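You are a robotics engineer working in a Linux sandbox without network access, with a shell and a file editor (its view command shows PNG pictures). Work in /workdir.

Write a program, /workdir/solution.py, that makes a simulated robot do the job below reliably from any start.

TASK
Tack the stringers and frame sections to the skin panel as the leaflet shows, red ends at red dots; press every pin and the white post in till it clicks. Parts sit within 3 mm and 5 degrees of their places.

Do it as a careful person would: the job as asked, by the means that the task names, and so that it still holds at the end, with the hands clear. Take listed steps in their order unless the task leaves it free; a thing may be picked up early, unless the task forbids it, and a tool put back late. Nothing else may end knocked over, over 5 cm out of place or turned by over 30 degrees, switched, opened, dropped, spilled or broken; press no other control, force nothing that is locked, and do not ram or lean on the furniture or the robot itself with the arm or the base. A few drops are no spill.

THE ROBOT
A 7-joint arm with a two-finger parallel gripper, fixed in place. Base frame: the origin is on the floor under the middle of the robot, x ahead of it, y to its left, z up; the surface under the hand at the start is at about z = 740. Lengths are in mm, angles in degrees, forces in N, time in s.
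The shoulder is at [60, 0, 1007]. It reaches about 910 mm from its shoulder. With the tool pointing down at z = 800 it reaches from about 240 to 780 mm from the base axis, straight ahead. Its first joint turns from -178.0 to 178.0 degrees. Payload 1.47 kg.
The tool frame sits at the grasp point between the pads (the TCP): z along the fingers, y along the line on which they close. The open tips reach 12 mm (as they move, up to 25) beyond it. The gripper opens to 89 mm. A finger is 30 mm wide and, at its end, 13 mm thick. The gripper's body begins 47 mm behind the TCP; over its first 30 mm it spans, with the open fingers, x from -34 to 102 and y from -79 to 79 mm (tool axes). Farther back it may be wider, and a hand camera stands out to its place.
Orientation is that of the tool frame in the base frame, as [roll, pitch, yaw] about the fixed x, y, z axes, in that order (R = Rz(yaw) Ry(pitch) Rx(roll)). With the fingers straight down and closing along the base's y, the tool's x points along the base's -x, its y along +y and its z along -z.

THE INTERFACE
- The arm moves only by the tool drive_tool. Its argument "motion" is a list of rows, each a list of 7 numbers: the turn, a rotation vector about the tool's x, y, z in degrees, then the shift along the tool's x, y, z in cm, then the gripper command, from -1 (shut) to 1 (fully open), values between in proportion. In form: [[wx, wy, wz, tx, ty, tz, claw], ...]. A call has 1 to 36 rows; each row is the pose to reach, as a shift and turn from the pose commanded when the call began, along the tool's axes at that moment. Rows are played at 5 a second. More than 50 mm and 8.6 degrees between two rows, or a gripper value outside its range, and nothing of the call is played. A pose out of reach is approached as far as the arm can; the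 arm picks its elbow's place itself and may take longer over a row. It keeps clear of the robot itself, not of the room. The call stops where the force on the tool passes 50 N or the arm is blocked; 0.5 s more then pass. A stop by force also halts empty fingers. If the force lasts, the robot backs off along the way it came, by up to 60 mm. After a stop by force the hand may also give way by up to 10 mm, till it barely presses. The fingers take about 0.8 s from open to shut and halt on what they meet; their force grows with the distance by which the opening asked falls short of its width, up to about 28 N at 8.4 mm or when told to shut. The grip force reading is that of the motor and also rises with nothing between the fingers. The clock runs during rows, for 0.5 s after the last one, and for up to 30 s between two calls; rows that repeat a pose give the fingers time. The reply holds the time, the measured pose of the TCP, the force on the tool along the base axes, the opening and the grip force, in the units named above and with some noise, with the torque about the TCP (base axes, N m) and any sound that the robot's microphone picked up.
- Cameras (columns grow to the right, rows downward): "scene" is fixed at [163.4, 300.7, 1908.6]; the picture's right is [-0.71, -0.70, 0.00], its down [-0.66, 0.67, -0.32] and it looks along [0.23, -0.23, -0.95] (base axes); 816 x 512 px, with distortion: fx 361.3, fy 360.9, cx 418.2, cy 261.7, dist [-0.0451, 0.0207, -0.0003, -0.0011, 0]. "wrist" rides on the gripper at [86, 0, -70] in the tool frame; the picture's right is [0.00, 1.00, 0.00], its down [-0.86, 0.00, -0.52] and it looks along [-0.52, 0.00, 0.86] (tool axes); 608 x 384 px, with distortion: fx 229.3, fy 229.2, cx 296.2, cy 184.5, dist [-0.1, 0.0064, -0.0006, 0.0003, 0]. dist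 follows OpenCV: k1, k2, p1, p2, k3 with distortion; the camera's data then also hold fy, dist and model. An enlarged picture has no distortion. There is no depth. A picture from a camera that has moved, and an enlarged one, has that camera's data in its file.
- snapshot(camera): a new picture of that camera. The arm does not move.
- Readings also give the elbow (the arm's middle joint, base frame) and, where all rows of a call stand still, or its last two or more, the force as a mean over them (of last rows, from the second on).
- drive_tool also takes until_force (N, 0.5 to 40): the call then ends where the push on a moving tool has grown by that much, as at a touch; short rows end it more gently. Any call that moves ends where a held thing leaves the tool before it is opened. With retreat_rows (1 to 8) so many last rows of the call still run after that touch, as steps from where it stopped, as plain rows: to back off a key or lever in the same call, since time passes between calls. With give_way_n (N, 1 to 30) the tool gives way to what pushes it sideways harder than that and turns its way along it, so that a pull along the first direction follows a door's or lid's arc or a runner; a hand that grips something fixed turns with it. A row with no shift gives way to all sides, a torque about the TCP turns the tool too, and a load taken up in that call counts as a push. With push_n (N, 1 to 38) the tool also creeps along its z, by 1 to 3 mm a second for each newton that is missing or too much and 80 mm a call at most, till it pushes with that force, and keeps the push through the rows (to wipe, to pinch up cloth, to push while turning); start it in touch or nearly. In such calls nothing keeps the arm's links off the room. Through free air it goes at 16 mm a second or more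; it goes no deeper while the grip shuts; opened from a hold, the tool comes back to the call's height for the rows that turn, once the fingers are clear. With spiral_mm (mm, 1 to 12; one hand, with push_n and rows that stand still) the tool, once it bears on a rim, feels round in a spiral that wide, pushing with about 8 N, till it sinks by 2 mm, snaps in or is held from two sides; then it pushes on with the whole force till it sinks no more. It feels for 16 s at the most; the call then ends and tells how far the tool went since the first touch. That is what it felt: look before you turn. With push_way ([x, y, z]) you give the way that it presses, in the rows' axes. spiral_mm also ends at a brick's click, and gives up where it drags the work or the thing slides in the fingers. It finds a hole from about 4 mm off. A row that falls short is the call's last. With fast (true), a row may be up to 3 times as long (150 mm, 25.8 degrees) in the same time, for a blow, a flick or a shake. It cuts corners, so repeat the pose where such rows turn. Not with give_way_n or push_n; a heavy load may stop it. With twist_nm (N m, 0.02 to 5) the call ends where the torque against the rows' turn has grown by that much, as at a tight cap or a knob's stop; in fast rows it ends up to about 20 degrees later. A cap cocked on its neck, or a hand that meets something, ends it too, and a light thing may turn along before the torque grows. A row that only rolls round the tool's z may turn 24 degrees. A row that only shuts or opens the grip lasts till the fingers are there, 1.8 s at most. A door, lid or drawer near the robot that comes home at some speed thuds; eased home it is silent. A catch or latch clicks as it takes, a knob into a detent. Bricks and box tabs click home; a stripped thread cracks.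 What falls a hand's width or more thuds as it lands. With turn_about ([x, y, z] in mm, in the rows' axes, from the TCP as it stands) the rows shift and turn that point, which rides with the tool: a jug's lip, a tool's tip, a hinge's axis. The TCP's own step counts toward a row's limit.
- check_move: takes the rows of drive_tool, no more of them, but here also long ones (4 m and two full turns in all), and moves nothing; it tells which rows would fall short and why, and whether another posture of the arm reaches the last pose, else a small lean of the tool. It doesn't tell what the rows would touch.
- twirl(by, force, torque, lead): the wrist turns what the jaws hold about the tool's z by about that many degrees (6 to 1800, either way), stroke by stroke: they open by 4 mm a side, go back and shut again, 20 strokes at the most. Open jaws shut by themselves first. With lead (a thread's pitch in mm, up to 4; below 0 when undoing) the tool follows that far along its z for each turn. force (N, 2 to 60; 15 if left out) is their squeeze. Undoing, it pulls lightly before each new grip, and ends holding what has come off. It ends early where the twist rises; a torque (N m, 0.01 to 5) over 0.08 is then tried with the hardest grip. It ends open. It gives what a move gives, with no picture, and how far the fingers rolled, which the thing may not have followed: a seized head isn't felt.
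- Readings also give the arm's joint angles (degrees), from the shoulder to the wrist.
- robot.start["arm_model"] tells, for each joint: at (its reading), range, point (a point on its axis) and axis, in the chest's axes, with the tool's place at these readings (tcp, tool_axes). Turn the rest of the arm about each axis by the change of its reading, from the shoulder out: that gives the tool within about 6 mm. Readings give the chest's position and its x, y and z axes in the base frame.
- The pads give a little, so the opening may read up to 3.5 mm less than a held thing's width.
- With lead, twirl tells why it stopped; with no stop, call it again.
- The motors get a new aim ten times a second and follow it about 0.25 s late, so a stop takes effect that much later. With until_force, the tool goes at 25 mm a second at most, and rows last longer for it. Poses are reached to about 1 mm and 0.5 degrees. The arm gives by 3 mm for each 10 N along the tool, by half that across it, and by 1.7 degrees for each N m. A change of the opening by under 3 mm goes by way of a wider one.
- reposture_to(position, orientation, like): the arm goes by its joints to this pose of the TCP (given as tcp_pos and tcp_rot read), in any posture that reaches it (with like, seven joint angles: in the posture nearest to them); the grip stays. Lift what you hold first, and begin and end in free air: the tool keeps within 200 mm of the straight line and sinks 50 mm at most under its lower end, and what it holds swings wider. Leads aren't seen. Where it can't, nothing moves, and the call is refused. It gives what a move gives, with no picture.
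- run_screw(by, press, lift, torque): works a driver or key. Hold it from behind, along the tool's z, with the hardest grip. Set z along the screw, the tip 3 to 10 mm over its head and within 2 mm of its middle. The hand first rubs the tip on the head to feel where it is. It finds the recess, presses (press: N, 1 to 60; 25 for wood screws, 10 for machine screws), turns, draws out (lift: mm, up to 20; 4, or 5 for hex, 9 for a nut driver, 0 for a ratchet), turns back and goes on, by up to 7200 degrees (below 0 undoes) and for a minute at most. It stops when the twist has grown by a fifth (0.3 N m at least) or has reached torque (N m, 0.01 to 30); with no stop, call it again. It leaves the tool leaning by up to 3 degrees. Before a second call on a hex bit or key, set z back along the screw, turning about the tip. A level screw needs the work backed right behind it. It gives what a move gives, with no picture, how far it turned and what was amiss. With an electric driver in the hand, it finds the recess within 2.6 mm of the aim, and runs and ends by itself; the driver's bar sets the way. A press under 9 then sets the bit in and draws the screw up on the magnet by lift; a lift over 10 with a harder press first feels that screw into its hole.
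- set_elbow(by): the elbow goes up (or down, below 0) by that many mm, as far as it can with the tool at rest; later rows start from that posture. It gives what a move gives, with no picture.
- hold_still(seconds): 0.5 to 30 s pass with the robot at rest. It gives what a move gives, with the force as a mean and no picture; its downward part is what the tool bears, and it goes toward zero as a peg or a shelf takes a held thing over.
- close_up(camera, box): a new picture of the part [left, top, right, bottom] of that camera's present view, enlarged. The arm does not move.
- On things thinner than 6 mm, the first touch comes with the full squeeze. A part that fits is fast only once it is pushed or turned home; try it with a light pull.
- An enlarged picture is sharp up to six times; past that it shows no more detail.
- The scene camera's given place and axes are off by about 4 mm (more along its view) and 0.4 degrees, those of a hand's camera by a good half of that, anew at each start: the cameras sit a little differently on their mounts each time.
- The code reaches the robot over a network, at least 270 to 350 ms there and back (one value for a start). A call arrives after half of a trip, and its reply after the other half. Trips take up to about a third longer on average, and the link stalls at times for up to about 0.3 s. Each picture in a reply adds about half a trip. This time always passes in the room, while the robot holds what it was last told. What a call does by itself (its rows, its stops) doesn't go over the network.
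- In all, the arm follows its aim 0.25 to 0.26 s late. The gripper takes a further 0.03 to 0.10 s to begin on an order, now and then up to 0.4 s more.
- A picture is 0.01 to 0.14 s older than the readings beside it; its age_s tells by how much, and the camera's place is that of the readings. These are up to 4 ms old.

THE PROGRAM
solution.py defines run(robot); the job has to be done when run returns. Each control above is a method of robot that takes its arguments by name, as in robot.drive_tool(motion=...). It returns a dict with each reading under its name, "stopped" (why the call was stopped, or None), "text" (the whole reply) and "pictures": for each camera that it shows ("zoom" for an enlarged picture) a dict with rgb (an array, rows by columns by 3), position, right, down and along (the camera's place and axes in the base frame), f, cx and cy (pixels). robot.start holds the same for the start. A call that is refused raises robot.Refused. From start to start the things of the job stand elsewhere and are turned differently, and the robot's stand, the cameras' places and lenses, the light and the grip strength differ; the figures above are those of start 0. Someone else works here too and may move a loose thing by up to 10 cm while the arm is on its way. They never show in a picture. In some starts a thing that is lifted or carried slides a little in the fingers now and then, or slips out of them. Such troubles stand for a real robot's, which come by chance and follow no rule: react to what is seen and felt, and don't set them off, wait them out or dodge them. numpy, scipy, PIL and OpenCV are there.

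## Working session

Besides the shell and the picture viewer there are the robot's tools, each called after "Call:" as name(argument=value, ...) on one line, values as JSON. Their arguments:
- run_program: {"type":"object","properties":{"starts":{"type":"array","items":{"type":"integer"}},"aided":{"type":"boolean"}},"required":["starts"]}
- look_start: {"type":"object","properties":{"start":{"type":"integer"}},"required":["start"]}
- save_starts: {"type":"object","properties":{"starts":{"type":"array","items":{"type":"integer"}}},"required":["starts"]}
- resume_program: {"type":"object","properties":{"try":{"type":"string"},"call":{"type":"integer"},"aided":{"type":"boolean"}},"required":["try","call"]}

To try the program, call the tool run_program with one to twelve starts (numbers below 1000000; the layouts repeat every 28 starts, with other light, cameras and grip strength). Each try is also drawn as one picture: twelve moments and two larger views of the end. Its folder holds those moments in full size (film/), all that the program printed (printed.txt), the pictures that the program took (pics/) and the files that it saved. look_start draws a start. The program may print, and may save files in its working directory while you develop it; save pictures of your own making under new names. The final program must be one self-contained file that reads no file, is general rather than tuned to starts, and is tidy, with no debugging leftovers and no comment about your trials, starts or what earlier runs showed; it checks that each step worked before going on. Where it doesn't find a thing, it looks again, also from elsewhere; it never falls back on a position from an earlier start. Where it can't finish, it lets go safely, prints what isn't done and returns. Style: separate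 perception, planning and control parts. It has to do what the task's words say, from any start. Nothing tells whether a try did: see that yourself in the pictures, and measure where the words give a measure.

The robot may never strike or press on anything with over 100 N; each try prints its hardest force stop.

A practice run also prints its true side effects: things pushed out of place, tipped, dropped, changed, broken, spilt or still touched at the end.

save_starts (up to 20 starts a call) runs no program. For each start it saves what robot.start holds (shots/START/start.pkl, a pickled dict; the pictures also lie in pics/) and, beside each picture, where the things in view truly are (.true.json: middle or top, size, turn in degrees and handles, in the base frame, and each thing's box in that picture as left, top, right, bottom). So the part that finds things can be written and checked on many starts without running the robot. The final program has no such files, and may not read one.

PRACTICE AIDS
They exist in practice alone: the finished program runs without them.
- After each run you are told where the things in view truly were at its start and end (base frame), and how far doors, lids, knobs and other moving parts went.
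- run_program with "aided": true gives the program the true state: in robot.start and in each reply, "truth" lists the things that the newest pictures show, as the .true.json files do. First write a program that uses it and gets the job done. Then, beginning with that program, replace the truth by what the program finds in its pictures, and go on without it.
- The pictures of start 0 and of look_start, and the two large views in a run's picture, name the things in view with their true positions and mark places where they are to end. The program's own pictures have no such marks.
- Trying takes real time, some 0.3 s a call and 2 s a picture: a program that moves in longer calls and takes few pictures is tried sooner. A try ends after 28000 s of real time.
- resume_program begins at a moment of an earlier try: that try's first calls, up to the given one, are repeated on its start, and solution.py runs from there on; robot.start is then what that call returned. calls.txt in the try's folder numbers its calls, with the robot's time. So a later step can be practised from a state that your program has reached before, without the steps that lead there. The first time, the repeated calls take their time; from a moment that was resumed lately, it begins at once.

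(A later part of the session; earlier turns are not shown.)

```bash
cd /workdir; cat src/34_pins.py src/40_kinematics.py
```

```text
# ======================================================================================
# Perception: pins and the post
# ======================================================================================

def pin_rim(kind):
    """Points round a pin's silhouette, one to a row.

    Columns: station along the pin, offset across it, bulge of the end face, the outward
    normal (along, across), the room inside, whether it is steel there, and a weight.
    """
    stations, radii = np.array(kind.outline, float).T
    rows = []
    for side in (1, -1):
        for s in np.r_[kind.head + 1.5, np.linspace(kind.head + 7, kind.shoulder - 1.5, 8)]:
            rows.append((s, side * np.interp(s, stations, radii), 0, 0, side, 5, 0, 1))
        for s in np.linspace(kind.shoulder + 3, kind.point - 4.5, 3):
            r = np.interp(s, stations, radii)
            rows.append((s, side * r, 0, 0, side, r, kind is not POST, 1))
        for end, s, r in ((-1, kind.head, kind.radius - 0.3),
                          (1, kind.shoulder, np.interp(kind.shoulder - 0.01, stations, radii))):
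            for angle in np.radians((25, 45, 62) if end < 0 or kind is POST else (0, 45)):
                rows.append((s, side * r * np.sin(angle), end * r * np.cos(angle),
                             end * 0.95, side * 0.3 * np.sin(angle), 3, 0, 1.2))
    rows.append((kind.point - 0.7, 0, 0, 1, 0, 5, kind is not POST, 1))
    return np.array(rows, float)


PIN_RIMS = {kind: pin_rim(kind) for kind in PIN_KINDS}


def pin_scores(studies, kind, middles, axes, band):
    """For each pose, the contrast across its silhouette: about 1 where a pin truly is."""
    s, across, bulge, out_along, out_across, room, steel, weight = PIN_RIMS[kind].T
    total, count = 0.0, 0.0
    for study in studies:
        sight = unit(middles - study.view.camera.p)
        sideways = unit(np.cross(axes, sight))
        lengthwise = np.cross(sight, sideways)
        radial = np.cross(sideways, axes)
        radial *= np.sign((radial * lengthwise).sum(1, keepdims=True))
        rim = middles[:, None] + np.c_[s, across, bulge] @ np.stack([axes, sideways, radial], 1)
        out = np.c_[out_along, out_across] @ np.stack([lengthwise, sideways], 1)
        wide = max(band, 2.4 / study.view.scale(middles[0]))
        both = np.stack([rim - out * np.minimum(wide, room)[:, None], rim + out * wide])
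        pixels = study.view.project(both)
        values = np.where(steel > 0, study.view.read(study.likeness[STEEL], pixels),
                          study.view.read(study.likeness[kind], pixels))
        values[study.view.read(study.relief, pixels, 1e4) > both[..., 2] + 5] = np.nan
        known = ~np.isnan(values)
        inside, outside = np.nan_to_num(values)
        total = total + (np.where(known[1], inside - outside, 0.5 * inside) * known[0]) @ weight
        count = count + known[0] @ weight
    return total / np.maximum(count, 0.6 * weight.sum() * len(studies))


def climb(studies, kind, middles, axes, constrain, stages, rng, tries=70):
    """Improve several poses at once by ever smaller random steps. Returns them and scores."""
    for size, band in stages:
        shifts, swings = rng.normal(size=(2, len(middles), tries, 3)) * size
        shifts[:, 0] = swings[:, 0] = 0
        m, a = constrain((middles[:, None] + shifts).reshape(-1, 3),
                         unit(axes[:, None] + swings / 16).reshape(-1, 3))
        scores = pin_scores(studies, kind, m, a, band).reshape(len(middles), tries)
        elite = np.argsort(-scores, 1)[:, :max(3, tries // 20), None]
        middles, axes = (np.take_along_axis(x.reshape(-1, tries, 3), elite, 1).mean(1)
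                         for x in (m, a))
        middles, axes = constrain(middles, unit(axes))
    return middles, axes, pin_scores(studies, kind, middles, axes, stages[-1][1])


ROUGH_STAGES = [(3, 3), (2, 2.5), (1.3, 2), (0.8, 1.5)]
FINE_STAGES = [(1, 1.5), (0.7, 1.2), (0.5, 1), (0.3, 0.8), (0.2, 0.8), (0.1, 0.8)]


def fit_pin(studies, kind, middles, axes, constrain):
    """The best (pose, score) that can be reached from some guesses, either way round."""
    rng = np.random.default_rng(0)
    middles, axes = constrain(middles, axes)
    best = np.argsort(-pin_scores(studies, kind, middles, axes, 3.0))[:5]
    middles, axes, scores = climb(studies, kind, middles[best], axes[best], constrain,
                                  ROUGH_STAGES, rng)
    middle, axis = middles[scores.argmax()], axes[scores.argmax()]
    middles = np.array([middle, middle + axis * (kind.head + kind.shoulder)])
    middles, axes, scores = climb(studies, kind, middles, np.array([axis, -axis]), constrain,
                                  FINE_STAGES, rng, 160)
    return pose_along(middles[scores.argmax()], axes[scores.argmax()]), scores.max()


def lying_on(bench, kind):
    """Constraint for a pin that lies flat."""
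    def constrain(middles, axes):
        return kind.lying(np.c_[middles[:, :2], bench.level_under(middles)], axes)
    return constrain


def standing_in_hole(bench, kind):
    """Constraint for a pin that stands in a hole of a rack or of the work, not always home."""
    holes = bench.panel([place.p for place in kind.rack_places + kind.places])

    def constrain(middles, axes):
        nearest = holes[np.linalg.norm(middles[:, None] - holes, axis=2).argmin(1)]
        return (nearest + np.clip(middles - nearest, (-2, -2, 0), (2, 2, 9)),
                np.zeros_like(axes) - UP)
    return constrain


def anywhere_on(bench, kind):
    """Constraint for a pin that may lean or stand: low, but not inside the bench top."""
    def constrain(middles, axes):
        level = np.hypot(axes[:, 0], axes[:, 1])
        lowest = np.max([r * level - s * axes[:, 2] for s, r in kind.outline], 0)
        return np.c_[middles[:, :2], np.clip(middles[:, 2], bench.top + lowest - 0.5,
                                             bench.top + 70)], axes
    return constrain


def pin_at(studies, bench, kind, pixels):
    """The best (pose, score) of a pin that covers some of these pixels of the last study."""
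    rng, view = np.random.default_rng(1), studies[-1].view
    body = (kind.head + kind.shoulder) / 2

    def guesses(count, heights, steepness):
        seen = pixels[rng.integers(len(pixels), size=count)]
        axes = unit(heading(rng.uniform(0, 2 * np.pi, count)) + steepness[:, None] * UP)
        return view.on_level(seen, heights[:, None]) - body * axes, axes
    level = bench.level_under(view.on_level(pixels.mean(0), bench.panel.p[2] + 6))
    best = fit_pin(studies, kind, *guesses(900, np.full(900, level + 6), np.zeros(900)),
                   lying_on(bench, kind))
    if best[1] > (0.72 if len(studies) == 1 else 0.85):
        return best
    middles, axes = guesses(4000, level + rng.uniform(5, 45, 4000),
                            np.tan(rng.uniform(-1.57, 1.57, 4000)))
    standing = standing_in_hole(bench, kind)
    near = np.linalg.norm(standing(middles, axes)[0] - middles, axis=1) < 10
    if near.any():
        best = max(best, fit_pin(studies, kind, middles[near], axes[near], standing),
                   key=lambda fit: fit[1])
    free = fit_pin(studies, kind, np.vstack([middles, best[0].p]), np.vstack([axes, best[0].axis]),
                   anywhere_on(bench, kind))
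    return free if free[1] > best[1] + (0.15 if len(studies) == 1 else 0.06) else best


def find_pins(study, bench, kind):
    """The loose pins of a kind in a study, as Things."""
    view, found, scale = study.view, [], study.pixels_per_mm
    left = ((np.nan_to_num(study.likeness[kind]) > 0.5) & ~study.foreign).astype(np.uint8)
    left = cv2.morphologyEx(left, cv2.MORPH_CLOSE, disc(1.5 * scale))
    for _ in range(14):
        cores = blobs(cv2.distanceTransform(left, cv2.DIST_L2, 3) > 4.3 * study.scale)
        if not cores:
            break
        pixels = np.stack(cores[0][::-1], 1)
        thing = Thing(kind, *pin_at([study], bench, kind, pixels))
        covered = view.cover([s.corners() for s in thing.solids], 1.5 * scale)
        if thing.score > 0.4 and covered[cores[0]].any():
            left[covered] = 0
            if all(np.linalg.norm(other.pose.p - thing.pose.p) > 9 for other in found):
                found.append(thing)
        else:
            core = np.zeros_like(left)
            core[cores[0]] = 1
            left[cv2.dilate(core, disc(4 * scale)) > 0] = 0
    return found


def pin_body(thing):
    """Points along the axis of a pin's thick part."""
    kind = thing.kind
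    return thing.pose([(s, 0, 0) for s in np.linspace(kind.head + 5, kind.shoulder - 5, 9)])


def note_pins(study, bench):
    """Bring the bench's loose pins up to date with what a study shows."""
    def overlap(a, b):
        seen = study.view.project(np.array([pin_body(a)[4], pin_body(b)[4]]))
        return np.linalg.norm(seen[0] - seen[1]) < 10 * study.view.scale(a.pose.p)

    for kind in PIN_KINDS:
        for old in filter(study.shows_well, bench.of(kind, placed=False)):
            sight = unit(study.view.camera.p - old.pose.p)
            if average_likeness([study], kind, pin_body(old) + 6 * sight, 1) < 0.3:
                bench.forget(old)
        if not bench.lacks(kind):
            continue
        for thing in filter(study.frames, find_pins(study, bench, kind)):
            rivals = [old for old in bench.of(kind, placed=False) if overlap(thing, old)]
            if bench.may_lie(thing) and (study.shows_well(thing) or not rivals):
                bench.forget(*rivals)
                bench.things.append(thing)


def pin_from_two_sides(studies, bench, thing):
    """(pose, score) of a pin that is about where it is thought to be, from several studies."""
    return pin_at(studies, bench, thing.kind, studies[-1].view.project(pin_body(thing)))


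def pin_nearby(study, bench, thing):
    """(pose, score) of a pin in one study, if it is within a few mm of its known pose."""
    kind, pose = thing.kind, thing.pose
    if not bench.lies_flat(thing):
        return pose, pin_scores([study], kind, pose.p[None], pose.axis[None], 1.5)[0]
    middles, axes, scores = climb([study], kind, pose.p[None], pose.axis[None],
                                  lying_on(bench, kind), ROUGH_STAGES[2:] + FINE_STAGES,
                                  np.random.default_rng(0), 160)
    return pose.aligned(pose_along(middles[0], axes[0])), scores[0]


def edge_field(view, kind, part, step):
    """Direction and strength of the edges about a held pin, whatever their colours.

    Rows run along the pin from 12 mm behind its head; `part` is its pose in the tool frame.
    Also returns how far each point lies inside the pin's outline.
    """
    along, across = np.meshgrid(np.arange(kind.head - 12, kind.point + 10, step),
                                np.arange(-9.5, 9.51, step), indexing="ij")
    points = part.p + along[..., None] * part.axis + across[..., None] * [0, 1, 0]
    patch = tones(view.sample(view.rgb, view.tool(points), 0.0)) * [1, 2, 2]
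    lengthwise, sideways = np.gradient(cv2.GaussianBlur(patch, (0, 0), 0.2 / step), step, axis=(0, 1))
    field = ((lengthwise + 1j * sideways) ** 2).sum(-1)
    field /= abs(field) + 0.06
    depth = np.min([np.interp(along + shift, *np.array(kind.outline).T, 0, 0)
                    for shift in (-4, 0, 4)], 0) - abs(across)
    return np.dstack([field.real, field.imag]).astype(np.float32), depth


def movement_in_hand(before, after, kind, part):
    """How a held pin has moved between two views.

    Returns its slide, its swing about its ring, and how well its head and its point match.
    """
    step, along, aside, shifts, matches = 0.1, 50, 20, [], []
    (old, depth), (new, _) = (edge_field(view, kind, part, step) for view in (before, after))
    old[(depth > 1.2) | (depth < -6)] = 0
    for low, high, margin in ((kind.head - 5, kind.head + 4, 45),
                              (kind.shoulder - 4, kind.point + 3, 21)):
        first, last = (round((s - kind.head + 12) / step) for s in (low, high))
        pattern = old[first:last, margin:-margin]
        area = new[first - along:last + along, margin - aside:aside - margin]
        fit = cv2.matchTemplate(area, pattern, cv2.TM_CCORR).max(1) / (pattern ** 2).sum()
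        shifts.append((fit.argmax() - along) * step)
        matches.append(fit.max())
    sight = unit(part([kind.shoulder, 0, 0]) - before.tool.local(before.camera.p))
    lever = (kind.shoulder - kind.head + 4) / np.tan(angle_between(sight, part.axis))
    return shifts[0], (shifts[1] - shifts[0]) / lever, *matches
# ======================================================================================
# Planning: the arm and its hand
# ======================================================================================

FINGER_HALF_WIDTH = 15.0
WIDEST_GAP = 88.0


def finger_reach(gap):
    """How far the fingertips stand beyond the TCP; they move on an arc."""
    return 25.2 - 55 + np.sqrt(55 ** 2 - (gap / 2 - 9.5) ** 2)


@functools.lru_cache(maxsize=64)
def finger_points(gap):
    """Points on both fingers in the tool frame."""
    wide, face, tip = (-FINGER_HALF_WIDTH, FINGER_HALF_WIDTH), gap / 2, finger_reach(gap)
    one = np.vstack([shell(wide, (face, face + 13), (tip - 18, tip), 3.4),
                     shell(wide, (face, face + 14), (tip - 42, tip - 23), 7),
                     shell((-14, 14), (face, face + 32), (tip - 72, tip - 50), 12)])
    return np.vstack([one, one * [1, -1, 1]])


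HAND_POINTS = np.vstack([
    shell((-28, 30), (-53, 53), (-160, -48), 18),
    shell((-7, 7), (-88, 88), (-97, -50), 16),
    shell((-58, -32), (-20, 20), (-124, -86), 13),
    Pose([94, 0, -85], rot_y(-31 * DEG))(shell((-13, 13), (-14, 14), (-13, 13), 9)),
    np.linspace([38, 0, -128], [82, 0, -98], 5)])


class Kinematics:
    """The arm as a z-y-z-y-z-y-z chain, with its link offsets taken from the robot's model."""

    def __init__(self, start):
        model = start["arm_model"]
        chest = Pose(start["chest position"], np.array(start["chest axes"]).T)
        self.low, self.high = np.radians(model["range"]).T
        upright, joints = Pose(), []
        for point, axis, angle in zip(model["point"], model["axis"], np.radians(model["at"])):
            joints.append(upright(point))
            undo = turn(-angle * unit(axis))
            upright = upright @ Pose(point - undo @ point, undo)
        tool = upright @ Pose(model["tcp"], np.array(model["tool_axes"]).T)
        in_plane = np.array([1.0, 0.0, 1.0])
        self.shoulder = chest(joints[0])
        self.upper = (joints[3] - joints[0]) * in_plane
        self.fore = (joints[5] - joints[3]) * in_plane
        self.hand = (tool.p - joints[5]) * in_plane
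        self.mount = tool.R.round()

    def links(self, q):
        """Elbow, wrist, wrist axis, TCP and tool axes for an array of postures."""
        upper = rot_z(q[:, 0]) @ rot_y(q[:, 1]) @ rot_z(q[:, 2])
        fore = upper @ rot_y(q[:, 3])
        hand = fore @ rot_z(q[:, 4]) @ rot_y(q[:, 5])
        elbow = self.shoulder + upper @ self.upper
        wrist = elbow + fore @ self.fore
        tool = hand @ rot_z(q[:, 6]) @ self.mount
        return elbow, wrist, hand[:, :, 1], wrist + hand @ self.hand, tool

    def tool(self, q):
        *_, p, R = self.links(q[None])
        return Pose(p[0], R[0])

    def postures(self, pose):
        """Joint angles that reach a pose: a closed-form solution for each last-joint angle."""
        q7 = np.arange(-171, 172, 1.5) * DEG
        hand = pose.R @ self.mount.T @ rot_z(-q7)
        span = pose.p - hand @ self.hand - self.shoulder
        a, b = np.linalg.norm(self.upper), np.linalg.norm(self.fore)
        bend = ((span ** 2).sum(1) - a * a - b * b) / (2 * a * b)
        q7, hand, span, bend = (x[abs(bend) < 1] for x in (q7, hand, span, bend))
        q4 = np.arctan2(*self.upper[::2]) - np.arctan2(*self.fore[::2]) + np.arccos(bend)
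        folded = self.upper + rot_y(q4) @ self.fore
        splay = q4 - np.arctan2(folded[:, 0], folded[:, 2])
        line = unit(span)
        side = np.cross(line, hand[:, :, 1])
        swivel = (-np.cos(splay) * (line * hand[:, :, 1]).sum(1)
                  / (np.sin(splay) * np.linalg.norm(side, axis=1) + 1e-12))
        q7, hand, q4, splay, line, side, swivel = (
            x[abs(swivel) <= 1] for x in (q7, hand, q4, splay, line, unit(side), swivel))
        found = []
        for sign in (1, -1):
            hinge = (swivel[:, None] * side
                     + sign * np.sqrt(1 - swivel ** 2)[:, None] * np.cross(line, side))
            along = np.cos(splay)[:, None] * line + np.sin(splay)[:, None] * np.cross(hinge, line)
            fore = np.stack([np.cross(hinge, along), hinge, along], -1)
            upper, wrist = fore @ rot_y(-q4), fore.transpose(0, 2, 1) @ hand
            q1 = np.arctan2(upper[:, 1, 2], upper[:, 0, 2])
            q2 = np.arccos(np.clip(upper[:, 2, 2], -1, 1))
            q3 = np.arctan2(upper[:, 2, 1], -upper[:, 2, 0])
            q5 = np.arctan2(-wrist[:, 0, 1], wrist[:, 1, 1])
            q6 = np.arctan2(-wrist[:, 2, 0], wrist[:, 2, 2])
            found += [np.c_[q1, q2, q3, q4, q5, q6, q7],
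                      np.c_[wrap(q1 + np.pi), -q2, wrap(q3 + np.pi), q4, q5, q6, q7]]
        q = np.vstack(found)
        return q[((q > self.low + 4 * DEG) & (q < self.high - 4 * DEG)).all(1)]

    def strain(self, q):
        """How awkward each posture is: elbow swung out, joints near their ends, arm taut."""
        def over(value, limit):
            return np.maximum(0, value - limit * DEG)
        size = abs(q)
        return (0.5 * size[:, 2] + 2 * over(size[:, 2], 50) + 0.15 * size[:, 4]
                + 1.5 * over(size[:, 4], 110) + 4 * over(size[:, 6], 150)
                + 2 * over(size[:, 0], 100) + 2 * over(-q[:, 1], 25) + 2 * over(q[:, 1], 90)
                + 2.5 * over(-q[:, 3], -50) + 4 * over(q[:, 3], 155)
                + 1.5 * over(-q[:, 5], -20) + 3 * over(q[:, 5], 125))

    def spheres(self, q):
        """Middles (postures x spheres x 3) and radii of spheres that cover the links."""
        elbow, wrist, axis, tcp, R = self.links(q)
        middles = ([(self.shoulder + elbow) / 2]
                   + [elbow + (wrist - elbow) * t for t in (0, 0.25, 0.5, 0.75)]
                   + [wrist + axis * s for s in (-45, 45)]
                   + [tcp - R[:, :, 2] * s for s in (250, 215, 180)])
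        return np.stack(middles, 1), np.array([75, 75, 75, 75, 75, 56, 56, 50, 48, 48.0])

    def folded_on_itself(self, q):
        """Whether the hand or wrist comes near the arm's own column, upper arm or forearm."""
        elbow, wrist, _, tcp, R = self.links(q)
        marks = np.array([(0, 0, 10), (0, 45, -70), (0, -45, -70), (75, 0, -90), (0, 0, -160)])
        hand = tcp[:, None] + marks @ R.transpose(0, 2, 1)
        foot = np.broadcast_to(self.shoulder - 270 * UP, elbow.shape)
        top = np.broadcast_to(self.shoulder, elbow.shape)
        near = np.zeros(len(q), bool)
        for a, b, room in ((foot, top, 125), (top, elbow, 125),
                           (elbow, elbow + 0.8 * (wrist - elbow), 105)):
            line, offset = (b - a)[:, None], hand - a[:, None]
            t = np.clip((offset * line).sum(2) / (line * line).sum(2), 0, 1)
            near |= np.linalg.norm(offset - t[..., None] * line, axis=2).min(1) < room
        return near | (q[:, 3] > 168 * DEG)


class Obstacles:
    """A set of solids above the bench top, for distance queries."""

    def __init__(self, solids, floor):
        self.floor = floor
        self.middle = np.array([s.pose.p for s in solids])
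        self.axes = np.array([s.pose.R for s in solids])
        self.half = np.array([s.half for s in solids])
        self.round = np.array([s.round for s in solids])

    def _distances(self, points, which):
        d = abs((points[None] - self.middle[which, None]) @ self.axes[which])
        rods = self.round[which]
        d[rods, :, 1] = np.hypot(d[rods, :, 1], d[rods, :, 2])
        d[rods, :, 2] = -1e3
        d -= self.half[which, None]
        return np.linalg.norm(np.maximum(d, 0), axis=2) + np.minimum(d.max(2), 0)

    def distance(self, points, beyond=30.0, floor=True):
        """Distance of each point from the nearest solid, capped at `beyond`."""
        flat = points.reshape(-1, 3)
        middle = (flat.min(0) + flat.max(0)) / 2
        size = np.linalg.norm(flat - middle, axis=1).max()
        every = np.arange(len(self.half))
        near = every[self._distances(middle[None], every)[:, 0] < size + beyond]
        d = np.minimum(flat[:, 2] - self.floor if floor else np.full(len(flat), beyond), beyond)
        if len(near):
            d = np.minimum(d, self._distances(flat, near).min(0))
        return d.reshape(points.shape[:-1])
```

```bash
cd /workdir; cat src/45_paths.py src/50_grasps.py
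```

```text
# ======================================================================================
# Planning: postures, paths and viewpoints
# ======================================================================================

JOINT_EFFORT = np.array([1.0, 1.0, 0.7, 0.7, 0.6, 0.6, 0.45])


class Bench:
    """What is known of the bench: the panel's pose and every part on it."""

    def __init__(self, panel=None):
        self.panel = panel
        self.leaflet = LEAFLET_ZONE
        self.wood = np.array([5.15, 0.09, 0.32])
        self.things = []
        self.misses = []
        self.failed_grips = []

    @property
    def top(self):
        return self.panel.p[2] + BENCH_Z if self.panel else NOMINAL_BENCH_HEIGHT

    def of(self, kind, placed=None):
        return [t for t in self.things if t.kind is kind and placed in (None, t.placed)]

    def bars(self, placed=None):
        return self.of(STRINGER, placed) + self.of(FRAME, placed)

    def loose(self):
        return [thing for thing in self.things if not thing.placed]

    def lacks(self, kind):
        """How many of a kind are still to be set."""
        return len(kind.places) - len(self.of(kind, placed=True))

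    def may_lie(self, thing):
        """Whether a loose thing can be where it seems: only those in work get on the panel."""
        in_work = next(filter(self.lacks, ORDER), None)
        return thing.kind is in_work or self.level_under(thing.pose.p) == self.top

    def forget(self, *things):
        self.things = [other for other in self.things if other not in things]

    def misses_at(self, thing, since=0):
        """How often a step has failed with a part from the spot where a thing lies."""
        return sum(np.linalg.norm((thing.pose.p - p)[:2]) < 15 for p in self.misses[since:])

    def level_under(self, points):
        """Height of the skin or the bench top, whichever is under each point."""
        on_skin = (abs(self.panel.local(points)[..., :2]) < PANEL_BASE.half[:2]).all(-1)
        return np.where(on_skin, self.panel.p[2], self.top)

    def lies_flat(self, pin):
        p = pin.pose.p
        middle, axis = pin.kind.lying(np.r_[p[:2], self.level_under(p)], pin.pose.axis)
        return np.linalg.norm(middle - p) < 0.3 and np.linalg.norm(axis - pin.pose.axis) < 0.01

    def nearest(self, kind, point, within):
        """The loose thing of a kind that is nearest to a point, or None."""
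        def distance(thing):
            return np.linalg.norm(thing.pose.p - point)
        thing = min(self.of(kind, placed=False), key=distance, default=None)
        return thing if thing and distance(thing) < within else None

    def fixtures(self):
        dowels = [box((x - 3, x + 3), (y - 3, y + 3), (0, 11)) for x, y, _ in DOWELS]
        solids = [PANEL_BASE, self.leaflet] + RACKS + SURROUNDINGS + dowels
        return [solid.at(self.panel) for solid in solids]

    def obstacles(self, without=()):
        if self.panel is None:
            unknown = box((-2000, 2000), (-2000, 2000), (0, self.top + 100))
            return Obstacles([unknown], -np.inf)
        loose = [s for thing in self.things if thing not in without for s in thing.solids]
        return Obstacles(self.fixtures() + loose, self.top)


class Planner:
    """Finds postures and joint paths that keep the arm clear of given obstacles."""

    def __init__(self, kinematics, obstacles, load=None):
        self.kin = kinematics
        self.obstacles = obstacles
        coarse = shell((-15, 15), (-58, 58), (-45, 25), 15)
        self.outline = np.vstack([HAND_POINTS, coarse] + ([] if load is None else [load]))

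    def arm_clear(self, q):
        middles, radii = self.kin.spheres(q)
        room = (self.obstacles.distance(middles, beyond=100) - radii).min(1)
        return (room > 8) & ~self.kin.folded_on_itself(q)

    def hand_room(self, pose):
        return self.obstacles.distance(pose(self.outline)).min()

    def posture(self, pose, near=None, then=(), pull=0.35):
        """The best (posture, cost) at a pose from which straight moves reach `then`."""
        q = self.kin.postures(pose)
        if not len(q):
            return None, np.inf
        cost = self.kin.strain(q)
        if near is not None:
            cost = cost + pull * np.linalg.norm((q - near) * JOINT_EFFORT, axis=1)
        best = np.argsort(cost)[::2][:40]
        q, cost = q[best], cost[best]
        cost[~self.arm_clear(q)] = np.inf
        last = q
        for later in then:
            options = self.kin.postures(later)
            if not len(options) or cost.min() == np.inf:
                return None, np.inf
            change = abs(last[:, None] - options[None]).max(2)
            last = options[(change + 0.1 * self.kin.strain(options)).argmin(1)]
            cost = cost + 0.5 * self.kin.strain(last)
            cost[(change.min(1) > 32 * DEG) | ~self.arm_clear(last)] = np.inf
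        return (q[cost.argmin()], cost.min()) if cost.min() < np.inf else (None, np.inf)

    def hop_clear(self, a, b):
        """Whether a straight move of the joints is clear and keeps near the tool's line."""
        steps = int(abs((b - a) * JOINT_EFFORT).max() / (4 * DEG)) + 3
        t = np.linspace(0, 1, steps)[:, None]
        q = a + (b - a) * t
        *_, p, R = self.kin.links(q)
        if (np.linalg.norm(p - p[0] - (p[-1] - p[0]) * t, axis=1).max() > 130
                or p[:, 2].min() < min(p[0, 2], p[-1, 2]) - 30
                or p[:, 2].max() > max(p[0, 2], p[-1, 2]) + 60
                or not self.arm_clear(q[1:-1]).all()):
            return False
        room = [self.hand_room(Pose(*place)) for place in zip(p, R)]
        return min(room[1:-1]) >= min(14, room[0] - 1, room[-1] - 1)

    def path(self, a, b, depth=3):
        """Postures that lead from a to b, or None."""
        if self.hop_clear(a, b):
            return [b]
        if depth == 0:
            return None
        middle = (a + b) / 2
        start, end, halfway = self.kin.tool(a), self.kin.tool(b), self.kin.tool(middle)
        on_line = (start.p + end.p) / 2
        upright = turn_between(halfway.R[:, 2], -UP) @ halfway.R
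        attempts = 0
        for lift, R, blend in itertools.product((0, 45, 100, 180), (halfway.R, upright), (0, 1)):
            place = on_line + blend * (halfway.p - on_line) * [1, 1, 0] + lift * UP
            if self.hand_room(Pose(place, R)) < 25:
                continue
            via, _ = self.posture(Pose(place, R), middle, pull=3)
            if via is None or abs(via - middle).max() > 60 * DEG:
                continue
            first = self.path(a, via, depth - 1)
            second = first and self.path(via, b, depth - 1)
            if second:
                return first + second
            attempts += 1
            if attempts > depth:
                break
        return None

    def viewpoints(self, mount, target, distance, near, toward=UP, facings=None, slack=35 * DEG):
        """(pose, posture) pairs, best first, that see a target from about a given direction.

        The target appears somewhat above the picture's middle, clear of the fingers.
        """
        inward = unit((self.kin.shoulder - target) * [1, 1, 0])
        sight = mount.R @ unit([0, -0.3, 1])
        level = np.arctan2(-sight[0], sight[2])
        found = []
        for give in np.arange(0, slack + 0.01, 12 * DEG):
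            back = unit(toward + inward * np.tan(give))
            for facing in np.arange(12) * 30 * DEG if facings is None else facings:
                R = turn_between(UP, back) @ attitude(facing, level)
                pose = Pose(target + back * distance - R @ mount.p, R)
                q, cost = self.posture(pose, near)
                if q is not None and self.hand_room(pose) > 16:
                    found.append((cost + 2.5 * give, pose, q))
            if len(found) >= 3 and min(f[0] for f in found) < 2.5 * give + 1.2:
                break
        return [f[1:] for f in sorted(found, key=lambda f: f[0])]


# ======================================================================================
# Planning: how to take hold of a part and where to bring the hand with it
# ======================================================================================

HOVER = 55.0
ENTRY = 17.0
FLOOR_ROOM = 0.6
LEAST_ROOM = 1.2
RELEASE_PLAY = 7.0
STEEPEST_ROLL = 50 * DEG


@dataclass(eq=False)
class Hold:
    """A way to hold a part: its pose in the tool frame and its width between the pads."""
    part: Pose
    width: float
    cost: float = 0.0

    def tool(self, pose):
        """Where the tool is when the part has this pose."""
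        return pose @ self.part.inverse()


@dataclass
class Visit:
    """A pose that the tool goes down to, and the posture at the hover above it."""
    pose: Pose
    posture: np.ndarray
    opening: float
    cost: float
    shortfall: float = 0.0


def entry(pose):
    """Where the last, gentle move to a pose starts: back up along the faces of the pads."""
    across = pose.R[:, 1]
    return pose.shifted(ENTRY * unit(UP - across * across[2]))


def hover_over(pose):
    return entry(pose).raised(HOVER - ENTRY)


def hold_by_corner(R, corner, width, cost):
    """The hold with tool axes R and the fingers' lowest corner at a point, in part axes."""
    side = -np.sign(R[2, 0]) if abs(R[2, 0]) > 1e-6 else 0.0
    lowest = R @ [side * FINGER_HALF_WIDTH, 0, finger_reach(width)]
    return Hold(Pose(corner - lowest, R).inverse(), width, cost)


def corner_depth(kind, station):
    """How far under a lying pin's axis a finger's corner can go."""
    middle, axis = kind.lying(np.zeros(3), np.array([1.0, 0.0, 0.0]))
    return (middle + station * axis)[2] - FLOOR_ROOM - 0.1


def setting_holds(kind):
    """Holds from behind, with the head's ring well within the pads and the point ahead."""
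    holds = []
    for slant, station, cost in ((58, 10, 0.0), (62, 11, 0.2), (53, 8.5, 0.3)):
        station += kind.head
        holds.append(hold_by_corner(attitude(0, slant * DEG),
                                    [station, 0, -corner_depth(kind, station)],
                                    2 * kind.radius, cost))
    return holds


def straight_hold(kind):
    """The hold from straight behind, for a pin that stands."""
    return hold_by_corner(attitude(0, np.pi / 2), [kind.head + 21, 0, -FINGER_HALF_WIDTH],
                          2 * kind.radius, 0.0)


def carrying_holds(kind):
    """Holds that serve to lay a pin down elsewhere: from the side, or by its two ends."""
    holds = []
    middle = (kind.head + kind.shoulder) / 2
    for facing, tilt, shift in itertools.product((0, np.pi), (0, 20, 40, 58, -20),
                                                 (0, 7, -7, 13, -13, 19, -19)):
        if tilt == 0 or abs(shift) < 15:
            corner = [middle + shift, 0, -corner_depth(kind, middle + shift + 15 * (tilt == 0))]
            holds.append(hold_by_corner(attitude(facing, tilt * DEG), corner, 2 * kind.radius,
                                        abs(tilt) / 100 + abs(shift) / 20))
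    for facing, (tilt, shift) in itertools.product(
            (np.pi / 2, -np.pi / 2), ((0, 0), (0, 7), (0, -7), (0, 11), (0, -11), (20, -3),
                                      (-20, 3), (35, -1), (50, 0), (60, 1))):
        corner = shift * heading(np.float64(facing)) - UP * corner_depth(kind, 0)
        level = hold_by_corner(attitude(facing, tilt * DEG), corner, kind.point - kind.head, 0)
        holds.append(Hold(level.part @ Pose(R=rot_y(kind.droop)), level.width,
                          1.5 + abs(tilt) / 100 + abs(shift) / 20))
    return holds


def rolled(hold, angle):
    """The same hold on a pin, from farther round its axis."""
    return Hold(hold.part @ Pose(R=turn([angle, 0, 0])), hold.width, hold.cost)


class GraspPlanner(Planner):
    """Plans the visits that take a thing up and set it down."""

    PLAY = (12, 8, 5)

    def __init__(self, kinematics, bench, thing):
        super().__init__(kinematics, bench.obstacles(without=[thing]))
        self.bench, self.thing = bench, thing

    def room(self, pose, gaps):
        """Clearance of the hand on its way to a pose and back, with the fingers at these gaps."""
        fingers = pose(np.vstack([finger_points(gap) for gap in gaps]))
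        if fingers[:, 2].min() < self.obstacles.floor + FLOOR_ROOM / 2:
            return -1.0
        shifts = [height * UP for height in (0, 8, ENTRY, 32, HOVER)]
        if abs(pose.R[2, 1]) > 0.05:
            way = entry(pose).p - pose.p
            shifts += [way / 2, way, way + 15 * UP]
        hand, room = pose(HAND_POINTS), np.inf
        for shift in shifts:
            room = min(room, self.obstacles.distance(fingers + shift, 8, floor=False).min(),
                       self.obstacles.distance(hand + shift, 12).min() - 4)
            if room < LEAST_ROOM:
                break
        return room

    def visit(self, pose, width, openings, near=None):
        """The visit to a pose with the first opening that leaves the most room, or None."""
        room, opening = -np.inf, None
        for option in openings:
            found = self.room(pose, (width, option))
            if found > room + 0.5:
                room, opening = found, option
            if room > 3.5 or found < -6:
                break
        if room < LEAST_ROOM:
            return None
        q, cost = self.posture(hover_over(pose), near, [entry(pose), pose], 0.1)
        if q is None:
            return None
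        return Visit(pose, q, opening, cost + 0.25 * max(0.0, 5 - room)
                     + 0.05 * (openings[0] - opening))

    def tried_before(self, pose):
        """The cost of a tool pose in which the fingers have failed already."""
        return sum(4 * (np.linalg.norm(shift) < 8 and np.linalg.norm(twist) < 15 * DEG)
                   for shift, twist in map(pose.offset, self.bench.failed_grips))

    def taking(self, hold, near=None):
        """The visit that takes the thing up in this hold, or None."""
        pose = hold.tool(self.thing.pose)
        if pose.R[2, 2] > -0.3 or abs(pose.R[2, 1]) > np.sin(STEEPEST_ROLL):
            return None
        visit = self.visit(pose, hold.width, [hold.width + more for more in self.PLAY], near)
        if visit is not None:
            visit.cost += self.tried_before(pose) + 2 * pose.R[2, 1] ** 2
        return visit

    def ways_round(self, hold):
        return [hold]

    def best_taking(self, holds, near=None, extra=lambda hold: 0.0):
        """The best (hold, visit); `extra` gives the cost of what is to follow in a hold."""
        best, least = (None, None), np.inf
        for hold in sorted(holds, key=lambda hold: hold.cost):
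            if hold.cost + 0.8 > least:
                break
            for way in self.ways_round(hold):
                visit = self.taking(way, near)
                if visit is not None and hold.cost + visit.cost < least:
                    cost = hold.cost + visit.cost + extra(hold)
                    if cost < least:
                        best, least = (way, visit), cost
        return best

    def placing(self, hold, pose, near=None):
        """The visit that sets the held thing down in a pose, or None."""
        return self.visit(hold.tool(pose), hold.width,
                          [hold.width + RELEASE_PLAY + more for more in (4, 0)], near)

    def bench_spots(self, step):
        return level_grid(self.bench.panel, (-120, 200), (-600, 600), step, BENCH_Z).reshape(-1, 3)

    @staticmethod
    def awkwardness(spots, near):
        """The cost of spots that are far from a point, or at an unhandy distance from the arm."""
        return (np.linalg.norm(spots - near, axis=1) / 400
                + abs(np.linalg.norm(spots[:, :2], axis=1) - 540) / 100)


class PinPlanner(GraspPlanner):
    """Plans the way of a pin or the post into a hole."""

    def ways_round(self, hold):
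        """The hold from each side of the pin's axis that could be free, upright ones first."""
        if self.bench.lies_flat(self.thing):
            return [hold]
        return [rolled(hold, angle * DEG) for angle in sorted(np.arange(-180, 180, 15), key=abs)]

    def setting(self, hold, place, near=None):
        """The best visit that puts the held pin into a hole, most of the way."""
        visits = []
        for angle in np.arange(0, 360, 10) * DEG:
            for shortfall in (3.5, 6.0):
                pose = rolled(hold, angle).tool(place.raised(shortfall))
                visit = self.visit(pose, hold.width, [hold.width + RELEASE_PLAY], near)
                if visit is not None:
                    visit.shortfall, visit.cost = shortfall, visit.cost + 0.15 * shortfall
                    visits.append(visit)
                    break
        return min(visits, key=lambda visit: visit.cost, default=None)

    def pressing(self, place, near=None):
        """The visit that brings the shut fingertips down on the head of a pin that is home."""
        head = place([self.thing.kind.head, 0, 0]) + finger_reach(0) * UP
        ahead = bearing(self.bench.panel.axis)
        visits = [self.visit(Pose(head, attitude(ahead + quarter * np.pi / 2)), 0, [0], near)
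                  for quarter in range(4)]
        return min(filter(None, visits), key=lambda visit: visit.cost, default=None)

    def free_rack_places(self, near):
        """The empty holes of the racks for this kind of pin, the handiest first."""
        places = [self.bench.panel @ place for place in self.thing.kind.rack_places]
        spots = np.array([place.p for place in places])
        free = self.obstacles.distance(spots + 10 * UP) > 15
        return [places[i] for i in np.argsort(self.awkwardness(spots, near)) if free[i]]

    def laying(self, hold, near):
        """(pin pose, visit) that lays the held pin down where it can be taken to be set."""
        kind = self.thing.kind
        usual, spots = setting_holds(kind)[0], self.bench_spots(20)
        room = self.obstacles.distance(spots + 6 * UP, 75, floor=False)
        order = np.argsort(self.awkwardness(spots, self.kin.tool(near).p) - room / 25)
        hand = hold.part.local([15, 0, -100])
        level = rolled(hold, np.arctan2(-hand[1], hand[2]))
        for spot in spots[order[room[order] > 38]][:60:3]:
            for swing in np.radians((0, 30, -30, 60, -60, 90, -90)):
                pose = pose_along(*kind.lying(spot, heading(bearing(spot) + swing)))
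                later = self.visit(usual.tool(pose), usual.width, [usual.width + 20])
                if later is None or later.cost > 2.5:
                    continue
                for drop, angle in itertools.product((0.3, 2, 5), (0, 15, -15, 30, -30)):
                    visit = self.placing(rolled(level, angle * DEG), pose.raised(drop), near)
                    if visit is not None:
                        return pose, visit
        return None, None


@dataclass
class Leg:
    """One carry of a pin: into a hole (`goal`), or else to a handier spot on the bench."""
    hold: Hold
    taking: Visit
    goal: Pose
    carries: int


class PinRoutes:
    """Chooses the next carry that brings a pin nearer to one hole of the work.

    A lying pin can only be taken aslant. Where the hole leaves no room for that, the pin is
    first stood in a rack, and taken from there with the hand straight above it.
    """

    def __init__(self, kinematics, bench, kind, place):
        self.kin, self.bench, self.place = kinematics, bench, place
        self.aslant, self.straight = setting_holds(kind), straight_hold(kind)
        self.carrying = carrying_holds(kind)
        self.costs = {}

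    def next_leg(self, pin, near):
        planner = PinPlanner(self.kin, self.bench, pin)

        def leg(holds, goal, carries):
            def setting_cost(hold):
                if (hold, *goal.p) not in self.costs:
                    visit = planner.setting(hold, goal)
                    self.costs[hold, *goal.p] = visit.cost if visit else np.inf
                return self.costs[hold, *goal.p]
            if all(setting_cost(hold) == np.inf for hold in holds):
                return None
            hold, visit = planner.best_taking(holds, near, setting_cost)
            return Leg(hold, visit, goal, carries) if hold and visit.cost < 4 else None

        found = leg(self.aslant + [self.straight], self.place, 1)
        if found is None and self.costs[self.aslant[0], *self.place.p] == np.inf:
            racks = planner.free_rack_places(self.place.p)[:3]
            found = next(filter(None, (leg(self.aslant, goal, 2) for goal in racks)), None)
        if found is None:
            hold, visit = planner.best_taking(self.carrying, near)
            found = hold and Leg(hold, visit, None, 3)
        return found
```

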